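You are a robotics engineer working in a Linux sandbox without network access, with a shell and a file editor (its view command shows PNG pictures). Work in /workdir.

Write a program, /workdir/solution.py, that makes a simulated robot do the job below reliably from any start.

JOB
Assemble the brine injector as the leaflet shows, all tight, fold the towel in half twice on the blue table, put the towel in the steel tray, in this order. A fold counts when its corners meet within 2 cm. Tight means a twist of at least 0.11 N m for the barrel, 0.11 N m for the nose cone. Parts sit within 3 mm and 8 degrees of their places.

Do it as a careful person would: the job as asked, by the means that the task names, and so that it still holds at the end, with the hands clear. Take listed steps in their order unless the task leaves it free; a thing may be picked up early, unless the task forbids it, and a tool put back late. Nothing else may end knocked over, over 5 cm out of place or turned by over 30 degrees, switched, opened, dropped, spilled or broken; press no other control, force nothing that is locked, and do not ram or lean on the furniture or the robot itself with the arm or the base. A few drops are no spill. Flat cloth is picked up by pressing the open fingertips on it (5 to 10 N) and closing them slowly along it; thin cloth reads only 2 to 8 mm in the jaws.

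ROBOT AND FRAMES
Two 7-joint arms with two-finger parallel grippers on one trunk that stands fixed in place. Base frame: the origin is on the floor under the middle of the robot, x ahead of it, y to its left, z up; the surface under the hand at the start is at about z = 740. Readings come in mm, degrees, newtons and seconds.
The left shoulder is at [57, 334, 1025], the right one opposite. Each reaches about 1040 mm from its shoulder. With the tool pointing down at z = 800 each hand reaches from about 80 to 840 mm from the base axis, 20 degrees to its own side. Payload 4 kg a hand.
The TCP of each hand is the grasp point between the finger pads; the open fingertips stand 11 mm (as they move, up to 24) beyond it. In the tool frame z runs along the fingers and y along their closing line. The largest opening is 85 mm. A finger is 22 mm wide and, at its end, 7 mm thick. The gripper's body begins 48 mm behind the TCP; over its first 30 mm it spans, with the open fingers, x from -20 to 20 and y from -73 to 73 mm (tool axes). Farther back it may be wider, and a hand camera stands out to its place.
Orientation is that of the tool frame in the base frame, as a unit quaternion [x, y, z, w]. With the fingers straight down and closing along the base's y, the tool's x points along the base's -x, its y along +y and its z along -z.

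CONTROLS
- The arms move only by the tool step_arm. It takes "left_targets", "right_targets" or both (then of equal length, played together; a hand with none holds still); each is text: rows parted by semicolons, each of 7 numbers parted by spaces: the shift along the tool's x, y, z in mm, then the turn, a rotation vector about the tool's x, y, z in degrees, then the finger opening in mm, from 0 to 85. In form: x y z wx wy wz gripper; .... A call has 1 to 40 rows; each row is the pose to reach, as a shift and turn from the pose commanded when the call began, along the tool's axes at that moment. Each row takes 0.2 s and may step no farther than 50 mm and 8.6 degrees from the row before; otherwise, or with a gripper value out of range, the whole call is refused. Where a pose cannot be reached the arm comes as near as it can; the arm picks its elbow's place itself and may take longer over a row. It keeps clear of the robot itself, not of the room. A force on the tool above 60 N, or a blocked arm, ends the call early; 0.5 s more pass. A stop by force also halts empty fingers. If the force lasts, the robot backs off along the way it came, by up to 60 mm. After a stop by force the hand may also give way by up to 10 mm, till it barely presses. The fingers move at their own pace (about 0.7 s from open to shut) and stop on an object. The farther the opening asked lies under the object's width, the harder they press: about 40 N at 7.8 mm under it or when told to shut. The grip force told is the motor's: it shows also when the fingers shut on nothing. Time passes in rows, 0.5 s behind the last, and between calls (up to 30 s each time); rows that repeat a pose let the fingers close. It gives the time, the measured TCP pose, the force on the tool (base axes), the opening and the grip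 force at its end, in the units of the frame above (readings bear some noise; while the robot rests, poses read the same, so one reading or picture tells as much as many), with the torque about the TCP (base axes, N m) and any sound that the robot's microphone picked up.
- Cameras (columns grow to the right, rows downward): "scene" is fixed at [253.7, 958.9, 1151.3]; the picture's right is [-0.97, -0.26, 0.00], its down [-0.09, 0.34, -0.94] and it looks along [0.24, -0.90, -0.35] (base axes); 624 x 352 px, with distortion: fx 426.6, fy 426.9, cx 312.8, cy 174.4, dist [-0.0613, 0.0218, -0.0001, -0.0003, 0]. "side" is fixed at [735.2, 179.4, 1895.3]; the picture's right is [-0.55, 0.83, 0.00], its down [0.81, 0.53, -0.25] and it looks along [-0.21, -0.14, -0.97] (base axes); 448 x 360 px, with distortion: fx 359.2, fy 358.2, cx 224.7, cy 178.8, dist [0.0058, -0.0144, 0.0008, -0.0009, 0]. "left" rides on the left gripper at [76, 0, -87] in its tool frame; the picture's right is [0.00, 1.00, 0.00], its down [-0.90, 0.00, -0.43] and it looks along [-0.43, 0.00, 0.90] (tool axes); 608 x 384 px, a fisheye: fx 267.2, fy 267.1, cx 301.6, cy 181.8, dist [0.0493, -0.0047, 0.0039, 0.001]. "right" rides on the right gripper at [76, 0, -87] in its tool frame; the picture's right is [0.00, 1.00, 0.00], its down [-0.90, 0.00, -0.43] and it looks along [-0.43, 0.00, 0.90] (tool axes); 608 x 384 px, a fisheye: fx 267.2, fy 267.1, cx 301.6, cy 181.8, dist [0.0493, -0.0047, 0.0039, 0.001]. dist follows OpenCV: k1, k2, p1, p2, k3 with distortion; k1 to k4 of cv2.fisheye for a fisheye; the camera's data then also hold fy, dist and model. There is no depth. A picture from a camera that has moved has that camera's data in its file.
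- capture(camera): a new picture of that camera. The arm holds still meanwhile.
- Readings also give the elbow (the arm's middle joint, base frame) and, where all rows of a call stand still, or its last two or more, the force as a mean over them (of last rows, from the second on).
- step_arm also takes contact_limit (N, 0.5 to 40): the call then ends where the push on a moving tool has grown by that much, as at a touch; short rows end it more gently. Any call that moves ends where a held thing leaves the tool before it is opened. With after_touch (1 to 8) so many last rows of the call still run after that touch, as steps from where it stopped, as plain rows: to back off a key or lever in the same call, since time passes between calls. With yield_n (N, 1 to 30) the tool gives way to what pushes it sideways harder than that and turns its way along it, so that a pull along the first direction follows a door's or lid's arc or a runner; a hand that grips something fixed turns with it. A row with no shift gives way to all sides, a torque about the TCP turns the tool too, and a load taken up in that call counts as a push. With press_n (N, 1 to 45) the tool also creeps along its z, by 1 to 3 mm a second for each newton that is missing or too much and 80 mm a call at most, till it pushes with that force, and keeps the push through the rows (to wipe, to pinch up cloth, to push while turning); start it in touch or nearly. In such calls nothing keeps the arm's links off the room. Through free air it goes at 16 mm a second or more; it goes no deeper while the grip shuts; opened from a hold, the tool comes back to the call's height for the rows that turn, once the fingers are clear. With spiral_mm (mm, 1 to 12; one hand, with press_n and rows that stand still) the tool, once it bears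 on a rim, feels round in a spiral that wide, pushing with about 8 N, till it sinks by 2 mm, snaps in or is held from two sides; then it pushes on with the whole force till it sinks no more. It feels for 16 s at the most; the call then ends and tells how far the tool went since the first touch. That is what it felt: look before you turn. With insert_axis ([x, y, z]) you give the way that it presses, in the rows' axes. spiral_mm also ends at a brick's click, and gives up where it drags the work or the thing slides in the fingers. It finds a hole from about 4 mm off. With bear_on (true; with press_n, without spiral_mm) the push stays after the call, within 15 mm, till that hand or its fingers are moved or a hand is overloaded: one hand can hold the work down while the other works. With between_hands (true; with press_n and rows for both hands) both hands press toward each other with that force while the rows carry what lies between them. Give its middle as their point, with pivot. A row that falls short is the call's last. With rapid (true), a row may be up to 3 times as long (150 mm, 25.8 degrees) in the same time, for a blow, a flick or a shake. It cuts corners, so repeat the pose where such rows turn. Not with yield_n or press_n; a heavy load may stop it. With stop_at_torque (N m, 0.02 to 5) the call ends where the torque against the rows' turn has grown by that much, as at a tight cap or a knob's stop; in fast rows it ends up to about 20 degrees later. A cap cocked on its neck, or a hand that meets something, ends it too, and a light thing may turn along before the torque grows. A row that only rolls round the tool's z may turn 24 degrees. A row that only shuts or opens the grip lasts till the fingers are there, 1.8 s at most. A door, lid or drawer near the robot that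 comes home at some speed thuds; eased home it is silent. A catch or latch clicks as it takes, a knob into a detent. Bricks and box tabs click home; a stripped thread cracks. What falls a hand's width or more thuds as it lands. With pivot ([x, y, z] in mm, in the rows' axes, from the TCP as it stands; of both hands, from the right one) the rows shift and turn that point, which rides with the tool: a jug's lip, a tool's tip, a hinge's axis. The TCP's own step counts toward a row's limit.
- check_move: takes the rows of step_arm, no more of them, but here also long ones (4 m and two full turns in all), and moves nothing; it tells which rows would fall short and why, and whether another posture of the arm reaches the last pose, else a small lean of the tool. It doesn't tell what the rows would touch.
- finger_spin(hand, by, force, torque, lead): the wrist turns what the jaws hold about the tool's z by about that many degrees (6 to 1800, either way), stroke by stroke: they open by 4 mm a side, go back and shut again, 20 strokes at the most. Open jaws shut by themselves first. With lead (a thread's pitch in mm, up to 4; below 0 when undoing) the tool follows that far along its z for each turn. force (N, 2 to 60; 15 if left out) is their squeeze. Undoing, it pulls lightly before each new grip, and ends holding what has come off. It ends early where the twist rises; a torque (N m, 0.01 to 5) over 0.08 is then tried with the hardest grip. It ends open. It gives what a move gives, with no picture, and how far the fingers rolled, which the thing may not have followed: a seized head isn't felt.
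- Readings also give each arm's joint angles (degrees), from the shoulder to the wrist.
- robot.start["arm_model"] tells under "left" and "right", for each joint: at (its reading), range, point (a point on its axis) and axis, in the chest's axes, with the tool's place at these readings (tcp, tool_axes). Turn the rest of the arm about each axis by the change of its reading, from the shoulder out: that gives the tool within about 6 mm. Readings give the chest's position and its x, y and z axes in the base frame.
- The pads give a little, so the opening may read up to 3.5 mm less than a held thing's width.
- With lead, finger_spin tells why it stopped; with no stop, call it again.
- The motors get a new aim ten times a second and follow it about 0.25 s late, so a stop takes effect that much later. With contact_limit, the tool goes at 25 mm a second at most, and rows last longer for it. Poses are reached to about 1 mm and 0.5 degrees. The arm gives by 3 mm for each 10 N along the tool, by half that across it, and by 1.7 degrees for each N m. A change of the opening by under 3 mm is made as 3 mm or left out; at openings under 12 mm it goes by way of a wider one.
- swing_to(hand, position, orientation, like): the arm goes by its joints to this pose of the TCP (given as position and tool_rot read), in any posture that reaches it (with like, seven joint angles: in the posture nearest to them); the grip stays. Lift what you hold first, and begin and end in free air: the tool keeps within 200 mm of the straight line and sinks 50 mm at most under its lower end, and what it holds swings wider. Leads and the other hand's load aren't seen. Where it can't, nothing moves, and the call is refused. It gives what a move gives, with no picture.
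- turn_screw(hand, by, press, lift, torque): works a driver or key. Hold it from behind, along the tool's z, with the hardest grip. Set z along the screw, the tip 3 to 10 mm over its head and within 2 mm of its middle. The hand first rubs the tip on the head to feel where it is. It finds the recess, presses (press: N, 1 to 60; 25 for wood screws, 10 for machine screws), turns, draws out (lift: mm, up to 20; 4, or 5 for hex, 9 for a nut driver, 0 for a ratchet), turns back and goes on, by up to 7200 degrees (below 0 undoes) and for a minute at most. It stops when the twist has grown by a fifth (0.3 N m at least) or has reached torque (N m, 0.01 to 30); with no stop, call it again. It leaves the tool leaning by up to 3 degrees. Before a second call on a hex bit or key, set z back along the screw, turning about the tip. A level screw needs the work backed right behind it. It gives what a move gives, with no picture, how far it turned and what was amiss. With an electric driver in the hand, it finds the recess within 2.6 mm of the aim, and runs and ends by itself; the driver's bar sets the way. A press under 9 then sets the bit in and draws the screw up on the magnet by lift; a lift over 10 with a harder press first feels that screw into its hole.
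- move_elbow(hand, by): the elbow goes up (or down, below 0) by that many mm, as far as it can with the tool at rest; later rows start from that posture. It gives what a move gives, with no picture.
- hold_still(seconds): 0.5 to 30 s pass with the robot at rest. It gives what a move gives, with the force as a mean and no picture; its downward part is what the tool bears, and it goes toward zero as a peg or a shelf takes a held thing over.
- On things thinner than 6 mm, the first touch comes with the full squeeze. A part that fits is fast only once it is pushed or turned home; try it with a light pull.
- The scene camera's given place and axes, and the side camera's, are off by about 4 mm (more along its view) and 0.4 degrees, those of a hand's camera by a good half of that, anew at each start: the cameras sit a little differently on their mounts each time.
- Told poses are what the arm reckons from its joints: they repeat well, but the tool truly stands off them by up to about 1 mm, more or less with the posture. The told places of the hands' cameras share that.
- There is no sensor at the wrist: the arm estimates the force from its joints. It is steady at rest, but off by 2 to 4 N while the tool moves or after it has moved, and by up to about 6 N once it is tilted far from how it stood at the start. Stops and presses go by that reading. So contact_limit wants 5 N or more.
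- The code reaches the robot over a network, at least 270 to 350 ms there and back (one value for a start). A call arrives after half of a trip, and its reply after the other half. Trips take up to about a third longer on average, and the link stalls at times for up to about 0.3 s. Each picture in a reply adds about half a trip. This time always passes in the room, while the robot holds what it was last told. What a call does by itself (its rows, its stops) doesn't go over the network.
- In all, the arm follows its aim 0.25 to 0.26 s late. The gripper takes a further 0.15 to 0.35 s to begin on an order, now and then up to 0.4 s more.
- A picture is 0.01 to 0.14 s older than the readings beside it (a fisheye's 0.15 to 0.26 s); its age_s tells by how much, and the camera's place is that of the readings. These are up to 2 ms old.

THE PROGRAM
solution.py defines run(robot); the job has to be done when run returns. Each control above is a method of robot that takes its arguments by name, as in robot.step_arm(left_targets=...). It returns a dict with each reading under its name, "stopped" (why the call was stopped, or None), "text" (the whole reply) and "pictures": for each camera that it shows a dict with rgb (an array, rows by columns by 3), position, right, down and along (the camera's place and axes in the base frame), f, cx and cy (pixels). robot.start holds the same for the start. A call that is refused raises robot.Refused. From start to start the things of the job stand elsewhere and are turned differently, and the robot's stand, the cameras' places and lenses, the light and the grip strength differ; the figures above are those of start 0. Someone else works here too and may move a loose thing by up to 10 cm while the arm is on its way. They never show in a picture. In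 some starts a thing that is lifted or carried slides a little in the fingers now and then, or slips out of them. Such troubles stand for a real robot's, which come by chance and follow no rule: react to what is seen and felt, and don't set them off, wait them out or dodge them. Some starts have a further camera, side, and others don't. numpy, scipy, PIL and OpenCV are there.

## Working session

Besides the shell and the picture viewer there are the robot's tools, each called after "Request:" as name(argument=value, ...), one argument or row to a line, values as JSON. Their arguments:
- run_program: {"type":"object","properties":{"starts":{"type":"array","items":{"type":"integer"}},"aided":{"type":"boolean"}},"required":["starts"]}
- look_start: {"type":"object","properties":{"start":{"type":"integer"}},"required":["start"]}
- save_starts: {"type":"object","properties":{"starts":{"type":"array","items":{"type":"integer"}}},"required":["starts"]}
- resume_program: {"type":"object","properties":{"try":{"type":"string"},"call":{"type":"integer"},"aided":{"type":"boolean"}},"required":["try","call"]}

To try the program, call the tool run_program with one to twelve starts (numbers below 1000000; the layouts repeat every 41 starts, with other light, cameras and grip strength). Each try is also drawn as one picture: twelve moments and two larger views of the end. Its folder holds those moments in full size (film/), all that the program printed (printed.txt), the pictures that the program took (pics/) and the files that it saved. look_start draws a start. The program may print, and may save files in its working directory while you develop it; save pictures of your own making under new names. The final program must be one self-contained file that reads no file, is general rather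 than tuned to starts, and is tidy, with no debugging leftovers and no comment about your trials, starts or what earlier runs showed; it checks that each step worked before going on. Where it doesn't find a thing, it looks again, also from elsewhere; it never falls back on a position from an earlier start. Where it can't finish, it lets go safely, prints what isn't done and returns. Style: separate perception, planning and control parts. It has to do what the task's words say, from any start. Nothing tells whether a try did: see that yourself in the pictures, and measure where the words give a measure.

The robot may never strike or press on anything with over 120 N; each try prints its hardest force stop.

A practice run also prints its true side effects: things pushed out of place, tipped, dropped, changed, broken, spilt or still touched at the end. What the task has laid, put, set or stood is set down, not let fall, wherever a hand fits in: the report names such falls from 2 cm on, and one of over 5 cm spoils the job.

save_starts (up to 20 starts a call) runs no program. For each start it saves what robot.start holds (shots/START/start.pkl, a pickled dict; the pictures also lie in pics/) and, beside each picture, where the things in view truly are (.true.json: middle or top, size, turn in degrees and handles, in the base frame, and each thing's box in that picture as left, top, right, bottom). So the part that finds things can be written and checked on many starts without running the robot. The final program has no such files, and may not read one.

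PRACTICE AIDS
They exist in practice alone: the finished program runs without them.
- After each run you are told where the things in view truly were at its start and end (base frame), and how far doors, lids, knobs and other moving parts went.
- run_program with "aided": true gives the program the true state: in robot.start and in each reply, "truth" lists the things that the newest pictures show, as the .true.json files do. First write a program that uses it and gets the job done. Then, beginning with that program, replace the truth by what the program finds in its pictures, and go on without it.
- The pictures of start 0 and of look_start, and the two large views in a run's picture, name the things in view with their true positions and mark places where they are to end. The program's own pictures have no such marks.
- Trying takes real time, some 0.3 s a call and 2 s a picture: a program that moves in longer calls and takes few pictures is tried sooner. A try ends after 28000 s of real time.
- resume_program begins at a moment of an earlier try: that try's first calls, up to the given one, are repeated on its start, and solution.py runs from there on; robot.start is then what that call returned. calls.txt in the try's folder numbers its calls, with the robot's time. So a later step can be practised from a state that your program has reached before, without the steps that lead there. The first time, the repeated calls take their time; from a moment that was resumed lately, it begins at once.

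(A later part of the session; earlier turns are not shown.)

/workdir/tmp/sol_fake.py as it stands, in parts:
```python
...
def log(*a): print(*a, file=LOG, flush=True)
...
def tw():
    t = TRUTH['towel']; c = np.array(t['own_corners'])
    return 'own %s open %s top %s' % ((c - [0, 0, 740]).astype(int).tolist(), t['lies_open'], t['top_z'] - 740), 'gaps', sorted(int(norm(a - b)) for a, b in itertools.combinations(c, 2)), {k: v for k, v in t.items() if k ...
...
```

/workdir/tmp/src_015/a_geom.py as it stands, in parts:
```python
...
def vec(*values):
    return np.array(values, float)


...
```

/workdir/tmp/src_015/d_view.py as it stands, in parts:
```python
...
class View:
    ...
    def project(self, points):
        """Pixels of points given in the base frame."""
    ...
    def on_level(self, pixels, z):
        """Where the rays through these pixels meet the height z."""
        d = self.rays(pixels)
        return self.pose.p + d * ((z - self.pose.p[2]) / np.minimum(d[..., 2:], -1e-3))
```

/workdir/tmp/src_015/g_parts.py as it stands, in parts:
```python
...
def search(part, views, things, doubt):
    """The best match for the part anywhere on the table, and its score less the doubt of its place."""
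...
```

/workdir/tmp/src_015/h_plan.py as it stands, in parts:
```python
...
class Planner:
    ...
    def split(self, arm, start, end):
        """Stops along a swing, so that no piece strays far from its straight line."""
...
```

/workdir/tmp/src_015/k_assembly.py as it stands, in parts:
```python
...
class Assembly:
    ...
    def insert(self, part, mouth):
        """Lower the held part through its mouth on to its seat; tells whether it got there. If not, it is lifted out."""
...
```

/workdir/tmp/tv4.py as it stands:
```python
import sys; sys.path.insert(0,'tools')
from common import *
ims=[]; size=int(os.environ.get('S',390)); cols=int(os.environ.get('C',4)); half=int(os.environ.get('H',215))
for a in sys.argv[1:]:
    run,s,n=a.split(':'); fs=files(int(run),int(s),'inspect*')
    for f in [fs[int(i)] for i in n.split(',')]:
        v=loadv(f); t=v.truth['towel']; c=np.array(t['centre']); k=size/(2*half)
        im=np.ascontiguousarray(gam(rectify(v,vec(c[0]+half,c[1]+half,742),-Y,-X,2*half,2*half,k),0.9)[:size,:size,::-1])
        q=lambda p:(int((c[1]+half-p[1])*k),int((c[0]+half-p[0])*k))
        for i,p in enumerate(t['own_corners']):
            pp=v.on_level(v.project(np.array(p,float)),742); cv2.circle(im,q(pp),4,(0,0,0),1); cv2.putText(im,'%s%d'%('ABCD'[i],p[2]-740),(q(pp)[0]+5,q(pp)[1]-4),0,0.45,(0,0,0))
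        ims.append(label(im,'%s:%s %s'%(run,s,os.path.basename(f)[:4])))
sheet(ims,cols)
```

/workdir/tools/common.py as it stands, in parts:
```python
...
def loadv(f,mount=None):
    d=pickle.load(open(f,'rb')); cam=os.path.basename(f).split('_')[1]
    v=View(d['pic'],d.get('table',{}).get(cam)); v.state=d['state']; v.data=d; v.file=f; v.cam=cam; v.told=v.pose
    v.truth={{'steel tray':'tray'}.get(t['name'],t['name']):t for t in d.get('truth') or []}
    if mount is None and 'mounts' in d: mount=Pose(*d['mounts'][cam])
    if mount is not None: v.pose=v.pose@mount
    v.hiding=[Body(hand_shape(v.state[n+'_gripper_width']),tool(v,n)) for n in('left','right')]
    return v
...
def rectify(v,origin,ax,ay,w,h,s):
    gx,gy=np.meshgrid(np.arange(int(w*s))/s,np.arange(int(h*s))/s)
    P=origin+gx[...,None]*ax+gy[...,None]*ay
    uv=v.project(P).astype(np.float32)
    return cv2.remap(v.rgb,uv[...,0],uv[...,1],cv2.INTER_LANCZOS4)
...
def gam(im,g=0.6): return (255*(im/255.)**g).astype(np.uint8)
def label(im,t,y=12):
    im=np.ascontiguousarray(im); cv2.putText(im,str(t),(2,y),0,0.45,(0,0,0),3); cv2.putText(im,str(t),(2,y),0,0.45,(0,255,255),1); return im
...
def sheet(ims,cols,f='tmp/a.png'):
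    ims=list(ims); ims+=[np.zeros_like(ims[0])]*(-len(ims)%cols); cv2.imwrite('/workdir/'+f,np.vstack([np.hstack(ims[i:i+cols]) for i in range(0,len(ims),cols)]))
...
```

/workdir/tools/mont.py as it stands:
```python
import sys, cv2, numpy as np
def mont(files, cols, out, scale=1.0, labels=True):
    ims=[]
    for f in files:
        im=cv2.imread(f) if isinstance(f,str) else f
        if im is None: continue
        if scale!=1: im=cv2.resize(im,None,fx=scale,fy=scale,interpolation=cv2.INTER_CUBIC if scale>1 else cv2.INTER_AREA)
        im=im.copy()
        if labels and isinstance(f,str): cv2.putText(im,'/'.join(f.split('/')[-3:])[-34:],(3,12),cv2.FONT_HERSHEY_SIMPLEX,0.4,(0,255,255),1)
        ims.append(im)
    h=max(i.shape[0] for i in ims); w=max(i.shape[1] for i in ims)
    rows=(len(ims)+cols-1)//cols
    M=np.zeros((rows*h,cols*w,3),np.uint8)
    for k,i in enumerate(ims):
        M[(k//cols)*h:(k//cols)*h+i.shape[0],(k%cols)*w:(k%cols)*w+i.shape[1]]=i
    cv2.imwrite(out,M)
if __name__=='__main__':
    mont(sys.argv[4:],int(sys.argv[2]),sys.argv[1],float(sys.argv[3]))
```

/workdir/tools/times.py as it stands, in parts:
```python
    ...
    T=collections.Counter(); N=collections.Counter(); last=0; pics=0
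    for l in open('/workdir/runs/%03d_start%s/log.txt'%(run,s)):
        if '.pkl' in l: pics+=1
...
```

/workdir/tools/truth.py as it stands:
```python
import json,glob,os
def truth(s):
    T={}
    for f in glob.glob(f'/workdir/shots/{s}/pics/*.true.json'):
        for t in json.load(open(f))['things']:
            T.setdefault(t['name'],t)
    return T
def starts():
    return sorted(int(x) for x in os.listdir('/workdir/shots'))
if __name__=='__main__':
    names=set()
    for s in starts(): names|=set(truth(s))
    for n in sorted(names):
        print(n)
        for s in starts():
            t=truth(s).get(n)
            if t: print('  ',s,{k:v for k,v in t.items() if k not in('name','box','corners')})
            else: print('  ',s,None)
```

View /workdir/tmp/a.png

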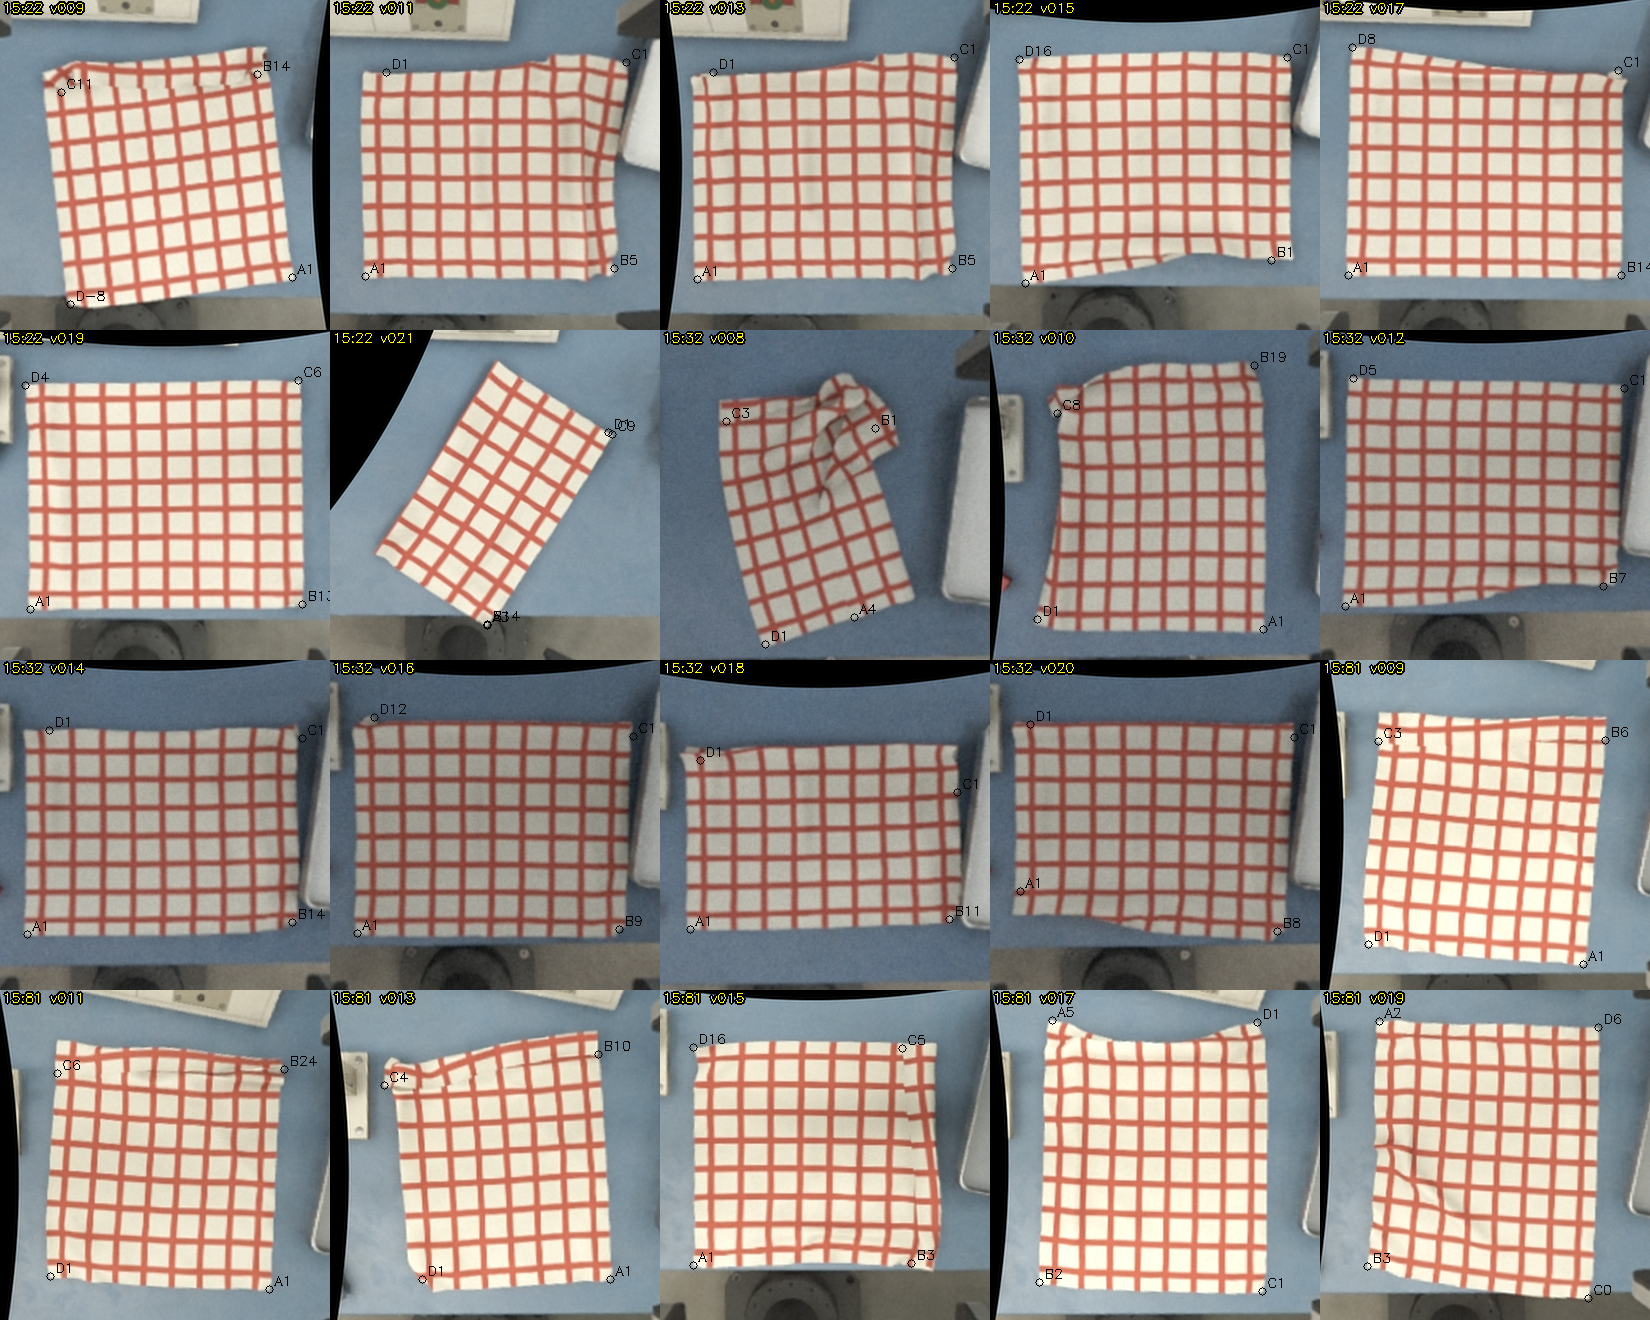

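```bash
cd /workdir && cat tmp/ce.py; python tmp/ce.py 15:22 15:40 15:7 15:38 15:23 15:81 14:22 14:2 14:7 14:12 14:16 14:19 14:4 14:8 2>&1 | cut -c1-220
```

```text
import sys,re,ast,numpy as np
def rot(w): c,s=np.cos(np.radians(w)),np.sin(np.radians(w)); return np.array([[c,s,0],[-s,c,0],[0,0,1]])
for a in sys.argv[1:]:
    run,s=a.split(':'); plan=None; before=None
    for l in open(f'runs/{int(run):03d}_start{s}/log.txt'):
        if l.startswith('PLAN'):
            m=re.search(r'fold \[(.*?)\] span (\S+) drop (\S+).*? front (\S+) way (\S+) (\[\(.*\)\])',l); plan=(m[1],float(m[2]),float(m[3]),float(m[4]),float(m[5]),np.array([x[2][:2] for x in ast.literal_eval(m[6])])); hang=None; pit=[(x[0][0],x[3]) for x in ast.literal_eval(m[6])]
        m=re.search(r'own (\[\[.*?\]\])',l)
        if m:
            c=np.array(ast.literal_eval(m[1]),float)
            if l.startswith('HANG'): hang=c; continue
            if plan and (plan[0] or plan[2]<100) :
                n=np.append(plan[5].mean(0),0); b=(before-n)@rot(plan[3]).T
                order=np.lexsort((b[:,1],b[:,0]>0))
                def f(c,w,mid=True):
                    q=c@rot(w).T; q[:,:2]-=q[:,:2].mean(0)*mid
                    return ' '.join('(%4d %4d %3d)'%tuple(p) for p in q[order])
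                print(a,'fold',plan[0],'span',plan[1],'front',plan[3],'way',plan[4],pit)
                print('   before',' '.join('(%4d %4d %3d)'%tuple(p) for p in b[order])); hang is None or print('   hang  ',f(hang,plan[4])); print('   after ',f(c,plan[4]))
            before=c; plan=None
15:22 fold 290. 175. span 253.0 front 91.0 way 60.0 [('r', 14), ('l', 14)]
   before (-171 -151   6) (-168  135  13) ( 182 -151   4) ( 182  139   1)
   hang   (   0 -146  29) (  -5  143  46) (   5 -145  28) (   0  148  43)
   after  (  -8 -145   9) (   8  143  14) (  -5 -146   1) (   6  148   3)
15:40 fold 290. 175. span 253.0 front 89.0 way 60.0 [('r', 0), ('l', 14)]
   before (-174 -146   1) (-172  142   4) ( 180 -138   1) ( 166  148   1)
   hang   (  -9 -140  27) (   4  148  40) (  -4 -145  26) (   8  136  34)
   after  (  -9 -143   2) (   4  148   3) (  -1 -149   1) (   6  144   1)
15:7 fold 290. 175. span 253.0 front 1.0 way 0.0 [('r', 0), ('l', 0)]
   before (-169 -149   1) (-171  147   1) ( 181 -136  10) ( 181  115   3)
   hang   (  -9 -137  45) (   4  158  42) (  -2 -155  43) (   7  134  14)
   after  (   5 -139   6) (   8  155   1) (   6 -150  18) ( -20  133   1)
15:7 fold 175. 145. span 138.0 front 93.0 way 90.0 [('l', 14), ('r', 26)]
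   before (-150   73  18) (-139   74   6) ( 155   55   1) ( 134   86   1)
   hang   (  -6    7  27) ( -29    1  44) (  15  -15  31) (  20    7  50)
   after  ( -13   12   1) (   3    3   4) (   0  -20   1) (  11    4   1)
15:38 fold 290. 175. span 253.0 front 1.0 way 60.0 [('r', 0), ('l', 0)]
   before (-174 -144   1) (-170  146   1) ( 175 -146   7) ( 181  146   1)
   hang   (  12 -146  53) ( -13  140  40) (  14 -142  34) ( -13  147  26)
   after  (   6 -151   1) (  -1  136   5) (   6 -131   1) ( -10  146   7)
15:23 fold 290. 175. span 253.0 front -178.0 way 180.0 [('l', 0), ('r', 0)]
   before (-161 -149   1) (-174  139   7) ( 175 -149   1) ( 176  143   1)
   hang   (  -8 -143  46) (  -6  134  29) (   4 -139  11) (  10  147  30)
   after  (  17 -148   2) (  -6  139  10) ( -10 -143   2) (   0  152   1)
15:23 fold 290. 175. span 253.0 front 180.0 way 180.0 [('l', 0), ('r', 0)]
   before (-170 -148   1) (-174  142   3) ( 177 -150   1) ( 179  144   2)
   hang   (  -1 -149  42) ( -12  144  32) (   7 -145  29) (   7  150  30)
   after  (   9 -150   3) (  -5  144   5) (   0 -145   1) (  -4  150   1)
15:23 fold 175. 145. span 138.0 front 89.0 way 90.0 [('r', 0), ('l', 14)]
   before (-142  -95   5) (-148  -95   1) ( 147  -84   1) ( 152  -75   3)
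   hang   ( -21  -11  46) (   2   -6  26) (   9    4  26) (   9   13  27)
   after  (   7  -11   6) (  -8   -5   2) (  -5    6   2) (   5   10   1)
15:81 fold 290. 175. span 253.0 front -5.0 way 0.0 [('r', 0), ('l', 0)]
   before (-172 -149   0) (-154  141   3) ( 180 -130   6) ( 164  153   2)
   hang   (  -3 -151  42) (  -8  136  46) (  11 -135  28) (   0  151  47)
   after  (  -1 -153   1) (   5  138   6) ( -13 -137   1) (  10  153   5)
14:22 fold 290. 175. span 253.0 front 2.0 way 0.0 [('r', 0), ('l', 0)]
   before (-172 -148   1) (-174  148   1) (  87 -143   2) (  64  135   3)
   hang   (  -6 -147  35) ( -10  143  32) (  18 -139  48) (  -2  143  33)
   after  (  -2 -147   1) (  -4  148   2) (   2 -148   1) (   4  147   1)
14:22 fold 175. 145. span 138.0 front -91.0 way -90.0 [('l', 14), ('r', 0)]
   before (-146  -86   2) (-145  -78   1) ( 148  -78   1) ( 149  -74   1)
   hang   (  -1   -3  36) (   0    5  28) (   1   -5  40) (   0    4  29)
   after  (  -1   -1   2) (  -5    4   2) (   9   -7   5) (  -3    3   1)
14:22 fold  span 0.0 front -89.0 way -15.0 [('r', 0)]
   before ( -87  -91   5) ( -98  -85   2) (-100  -80   1) (-102  -79   2)
   hang   (   3   -5  86) (  -2    1  85) (   0    3  73) (  -1    0  76)
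   after  (  13   -8   9) (   1    2   9) (  -7    4   5) (  -7    2   7)
14:2 fold 290. 175. span 253.0 front 4.0 way 0.0 [('r', 0), ('l', 0)]
   before (-153 -138   1) (-178  150   1) (  70 -114  19) (  57  112   2)
   hang   (   0 -145  38) ( -21  135  30) (  22 -121  50) (   0  131  33)
   after  ( -16 -157   1) ( -22  131   1) (  49  -99   2) ( -11  124   1)
14:2 fold 175. 145. span 138.0 front -91.0 way -90.0 [('l', 14), ('r', 0)]
   before (-146  -87   1) (-139  -75   1) ( 142  -76   1) (  83  -12   2)
   hang   (  -9  -20  42) (  10   -7  37) (   8    0  31) (  -9   29  29)
   after  (   0  -13  15) (   0   -6  11) (  15   -6  13) ( -14   26  13)
14:2 fold  span 0.0 front -89.0 way -13.0 [('r', 0)]
   before ( -91  -92  15) ( -76  -85  13) ( -92  -85  11) (-105  -52  13)
   hang   ( -14   -5  69) (   7   -2  59) (   4  -10  62) (   2   19  53)
   after  (  -1   -2  15) (  10  -10   7) (  -2   -5   9) (  -7   18  17)
14:7 fold 350. 145. span 312.0 front 2.0 way 0.0 [('r', 0), ('l', 0)]
   before (-135 -173  14) (-149  176   5) (  84 -176   8) (  87  172   3)
   hang   (  -4 -175  30) (  -4  174  30) (   5 -176  31) (   4  178  30)
   after  (  -2 -177   7) (  -3  176   6) (   2 -178   3) (   2  178   1)
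14:7 fold 145. 175. span 108.0 front -90.0 way -90.0 [('l', 26), ('r', 14)]
   before (-176  -63   6) (-178  -57   1) ( 178  -63   7) ( 179  -58   3)
   hang   (  -5   13  35) (   0   17  28) (   5  -21  36) (  -1   -9  30)
   after  (  -2   11  10) (  -5   15   4) (   9  -19   1) (   0   -7   1)
14:7 fold 350. 145. span 312.0 front 0.0 way 0.0 [('r', 0), ('l', 0)]
   before (-145 -175  15) (-150  172   4) (  85 -177   9) (  86  174   3)
   hang   (  -7 -175  30) (  -2  171  30) (   4 -176  32) (   5  180  31)
   after  (  -1 -175  11) (  -4  173   5) (   3 -177   7) (   3  179   1)
14:7 fold 145. 175. span 108.0 front -89.0 way -90.0 [('l', 26), ('r', 14)]
   before (-173  -61   5) (-178  -53   1) ( 174  -65  11) ( 176  -60   7)
   hang   (  -7   11  36) (   3   16  27) (   0  -19  38) (   4   -7  28)
   after  (  -2   11  10) (  -7   15   4) (  11  -19   1) (  -2   -6   1)
14:12 fold 290. 175. span 245.0 front 0.0 way 0.0 [('r', 0), ('l', 0)]
   before (-176 -148   4) (-150  108   1) ( 116 -143   9) ( 117  147  12)
   hang   ( -21 -137  36) (  -1  121  52) (  11 -137  33) (  11  153  29)
   after  (  -9 -138   5) (  15  117   3) (  -5 -137   3) (   0  158   4)
14:12 fold 175. 145. span 130.0 front 89.0 way 60.0 [('r', 0), ('l', 14)]
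   before (-148   78   3) (-149   82   5) ( 106   62   3) ( 147   79   4)
   hang   (   0    0  30) ( -22    6  34) (  15  -17  74) (   8   10  49)
   after  ( -22    0   3) ( -21    1   6) (  40   -6   1) (   2    5   1)
14:16 fold 350. 145. span 312.0 front -1.0 way 0.0 [('r', 0), ('l', 0)]
   before (-144 -177   8) (-144  173   5) ( 146 -170   1) ( 138  177   9)
   after  (-136 -178   8) (-139  171   4) ( 139 -174   1) ( 136  180   7)
14:16 fold 290. 175. span 253.0 front -89.0 way -90.0 [('r', 0), ('l', 0)]
   before (-172 -136   4) (-176  140   7) ( 177 -139   8) ( 178  136   1)
   after  (-138 -155   4) (-172  125   7) ( 174 -124   7) ( 137  155   1)
14:16 fold 290. 175. span 253.0 front 83.0 way 90.0 [('r', 0), ('l', 0)]
   before (-176 -146   1) (-178  142  -9) ( 170 -134   8) ( 141  100   1)
   hang   (  -1 -142  30) (  -3  147  31) (   3 -142  30) (   0  136  41)
   after  (  -6 -144   1) (  -7  147   6) (   2 -144   1) (  11  142   1)
14:16 fold 175. 145. span 138.0 front -0.0 way -30.0 [('r', 0), ('l', 14)]
   before (-145  -91   6) (-140  -72   1) ( 146  -90   1) ( 146  -81   1)
   hang   (  -7  -12  32) (  -5   11  29) (   4  -10  42) (   8   11  26)
   after  (  -6   -9   6) (  -6   11   3) (  17  -16   6) (  -4   14   1)
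14:4 fold 290. 175. span 253.0 front -5.0 way 0.0 [('r', 0), ('l', 0)]
   before (-175 -146   1) (-172  146   1) ( 156 -119   1) ( 156  113   1)
   hang   ( -10 -142  33) (  -1  148  31) (   4 -141  34) (   7  134  40)
   after  (  -4 -141   2) (  -6  147  28) (   6 -142   1) (   4  136  21)
14:4 fold 175. 145. span 138.0 front -88.0 way -90.0 [('l', 14), ('r', 0)]
   before (-146  -77  28) (-135  -67  21) ( 142  -85   2) ( 143  -75   1)
   hang   ( -17   -3  29) (  -9   11  33) (  16  -10  41) (   9    2  28)
   after  (  -8   -1  13) (  -4    9  12) (  13  -10   4) (  -1    2   9)
14:4 fold  span 0.0 front -90.0 way -13.0 [('r', 0)]
   before ( -79  -95   4) (-100  -86  13) ( -93  -83   9) ( -96  -76  12)
   hang   (  20    7  58) ( -11  -14  88) (  10    7  66) ( -18   -1  77)
   after  (  -5   -4   9) (   6   -6  14) (   2    0  15) (  -3   11  18)
14:8 fold 290. 175. span 259.0 front 2.0 way 0.0 [('r', 0), ('l', 0)]
   before (-170 -148   1) (-176  143  10) (  96 -123  12) ( 101  104   9)
   hang   (   0 -140  35) ( -23  145  36) (   1 -143  31) (  20  137  44)
   after  (  -5 -145   3) (  -5  148   8) (   0 -146   2) (  11  144   1)
14:8 fold 175. 145. span 144.0 front -90.0 way -90.0 [('l', 14), ('r', 0)]
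   before (-146  -85   8) (-142  -68   1) ( 147  -85   3) ( 148  -80   2)
   hang   ( -19   -1  43) (   2    9  36) (   8   -2  31) (   7   -5  26)
   after  (   2    1  18) (   0    7   7) (   4   -5   1) (  -7   -3   1)
14:8 fold  span 0.0 front -89.0 way -163.0 [('r', 26)]
   before ( -89 -102   1) (-101 -100   1) ( -91  -95  18) ( -93  -89   7)
   hang   (  15   -4  29) (  14   -2  28) ( -26    0  75) (  -3    8  57)
   after  (  -9  -13   7) ( -17   -3   6) (  20    3  25) (   6   14  18)
```

```bash
cd /workdir && rm -f tmp/a.png; S=330 C=5 H=200 python tmp/tv4.py 15:23:2,3,4,5,6 15:23:7 15:7:5,6,7 15:40:5,6,7,8 15:38:4,5,6,7 15:81:9 15:2:2,3
```

```text
(no output)
```

View /workdir/tmp/a.png

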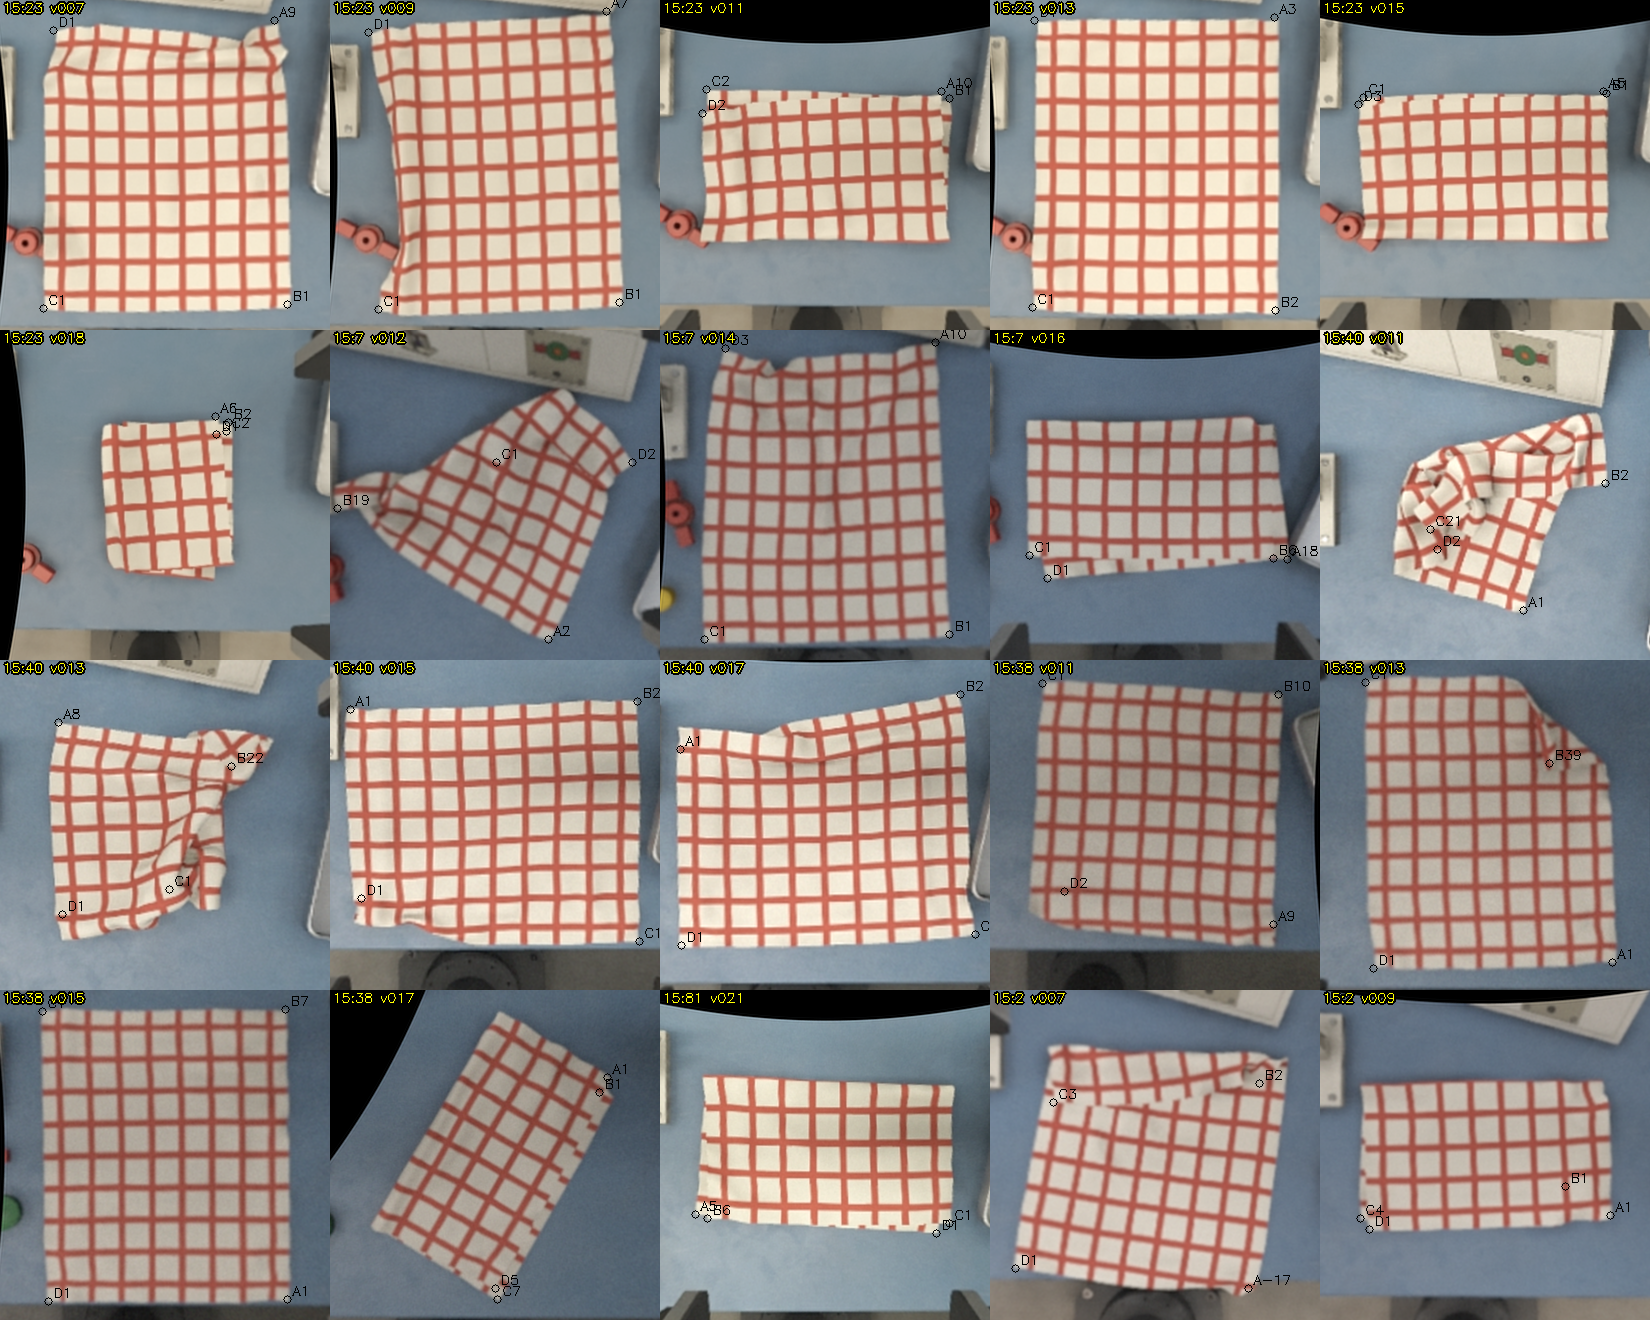

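```bash
cd /workdir && cat > tmp/tv5.py <<'E'
import sys; sys.path.insert(0,'tools')
from common import *
import re,ast
ims=[]; size=int(os.environ.get('S',390)); cols=int(os.environ.get('C',4)); half=int(os.environ.get('H',215))
for a in sys.argv[1:]:
    run,s,n=a.split(':'); looks=[]; last=None
    for l in open('/workdir/runs/%03d_start%s/log.txt'%(int(run),s)):
        m=re.search(r'(v\d+_\w+_inspect\d.pkl)',l)
        if m: last=m[1]
        if l.startswith('LOOK'): looks.append([last,[],'',re.search(r't=\d+',l)[0]])
        if l.startswith('PLAN'): looks[-1][1]=ast.literal_eval(l.split('nips ')[1].strip()); looks[-1][2]=re.search(r'way \S+',l)[0]
        if l.startswith('DRAW 2'): looks[-1][2]+=l.strip()[6:]
    for f,nips,txt,tt in (looks if n=='*' else [looks[int(i)] for i in n.split(',')]):
        v=loadv('/workdir/runs/%03d_start%s/'%(int(run),s)+f); t=v.truth['towel']; c=np.array(t['centre']); k=size/(2*half)
        im=np.ascontiguousarray(gam(rectify(v,vec(c[0]+half,c[1]+half,742),-Y,-X,2*half,2*half,k),0.9)[:size,:size,::-1])
        q=lambda p:(int((c[1]+half-p[1])*k),int((c[0]+half-p[0])*k))
        for i,p in enumerate(t['own_corners']):
            pp=v.on_level(v.project(np.array(p,float)),742); cv2.circle(im,q(pp),4,(0,0,0),1); cv2.putText(im,'%s%d'%('ABCD'[i],p[2]-740),(q(pp)[0]+5,q(pp)[1]-4),0,0.45,(0,0,0))
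        for p,col in zip(nips,((0,160,0),(255,0,0))): cv2.circle(im,q(p),int(21*k),col,2); cv2.circle(im,q(p),2,col,-1)
        ims.append(label(label(im,'%s:%s %s'%(run,s,tt)),txt,size-5))
sheet(ims,cols)
E
rm -f tmp/a.png; S=330 C=5 H=200 python tmp/tv5.py 15:2:0,1,2 15:22:1,2 15:7:0,1,2,3,4 15:40:0,1,2,3,4 15:18:1,2,3 15:81:1,2
```

```text
(no output)
```

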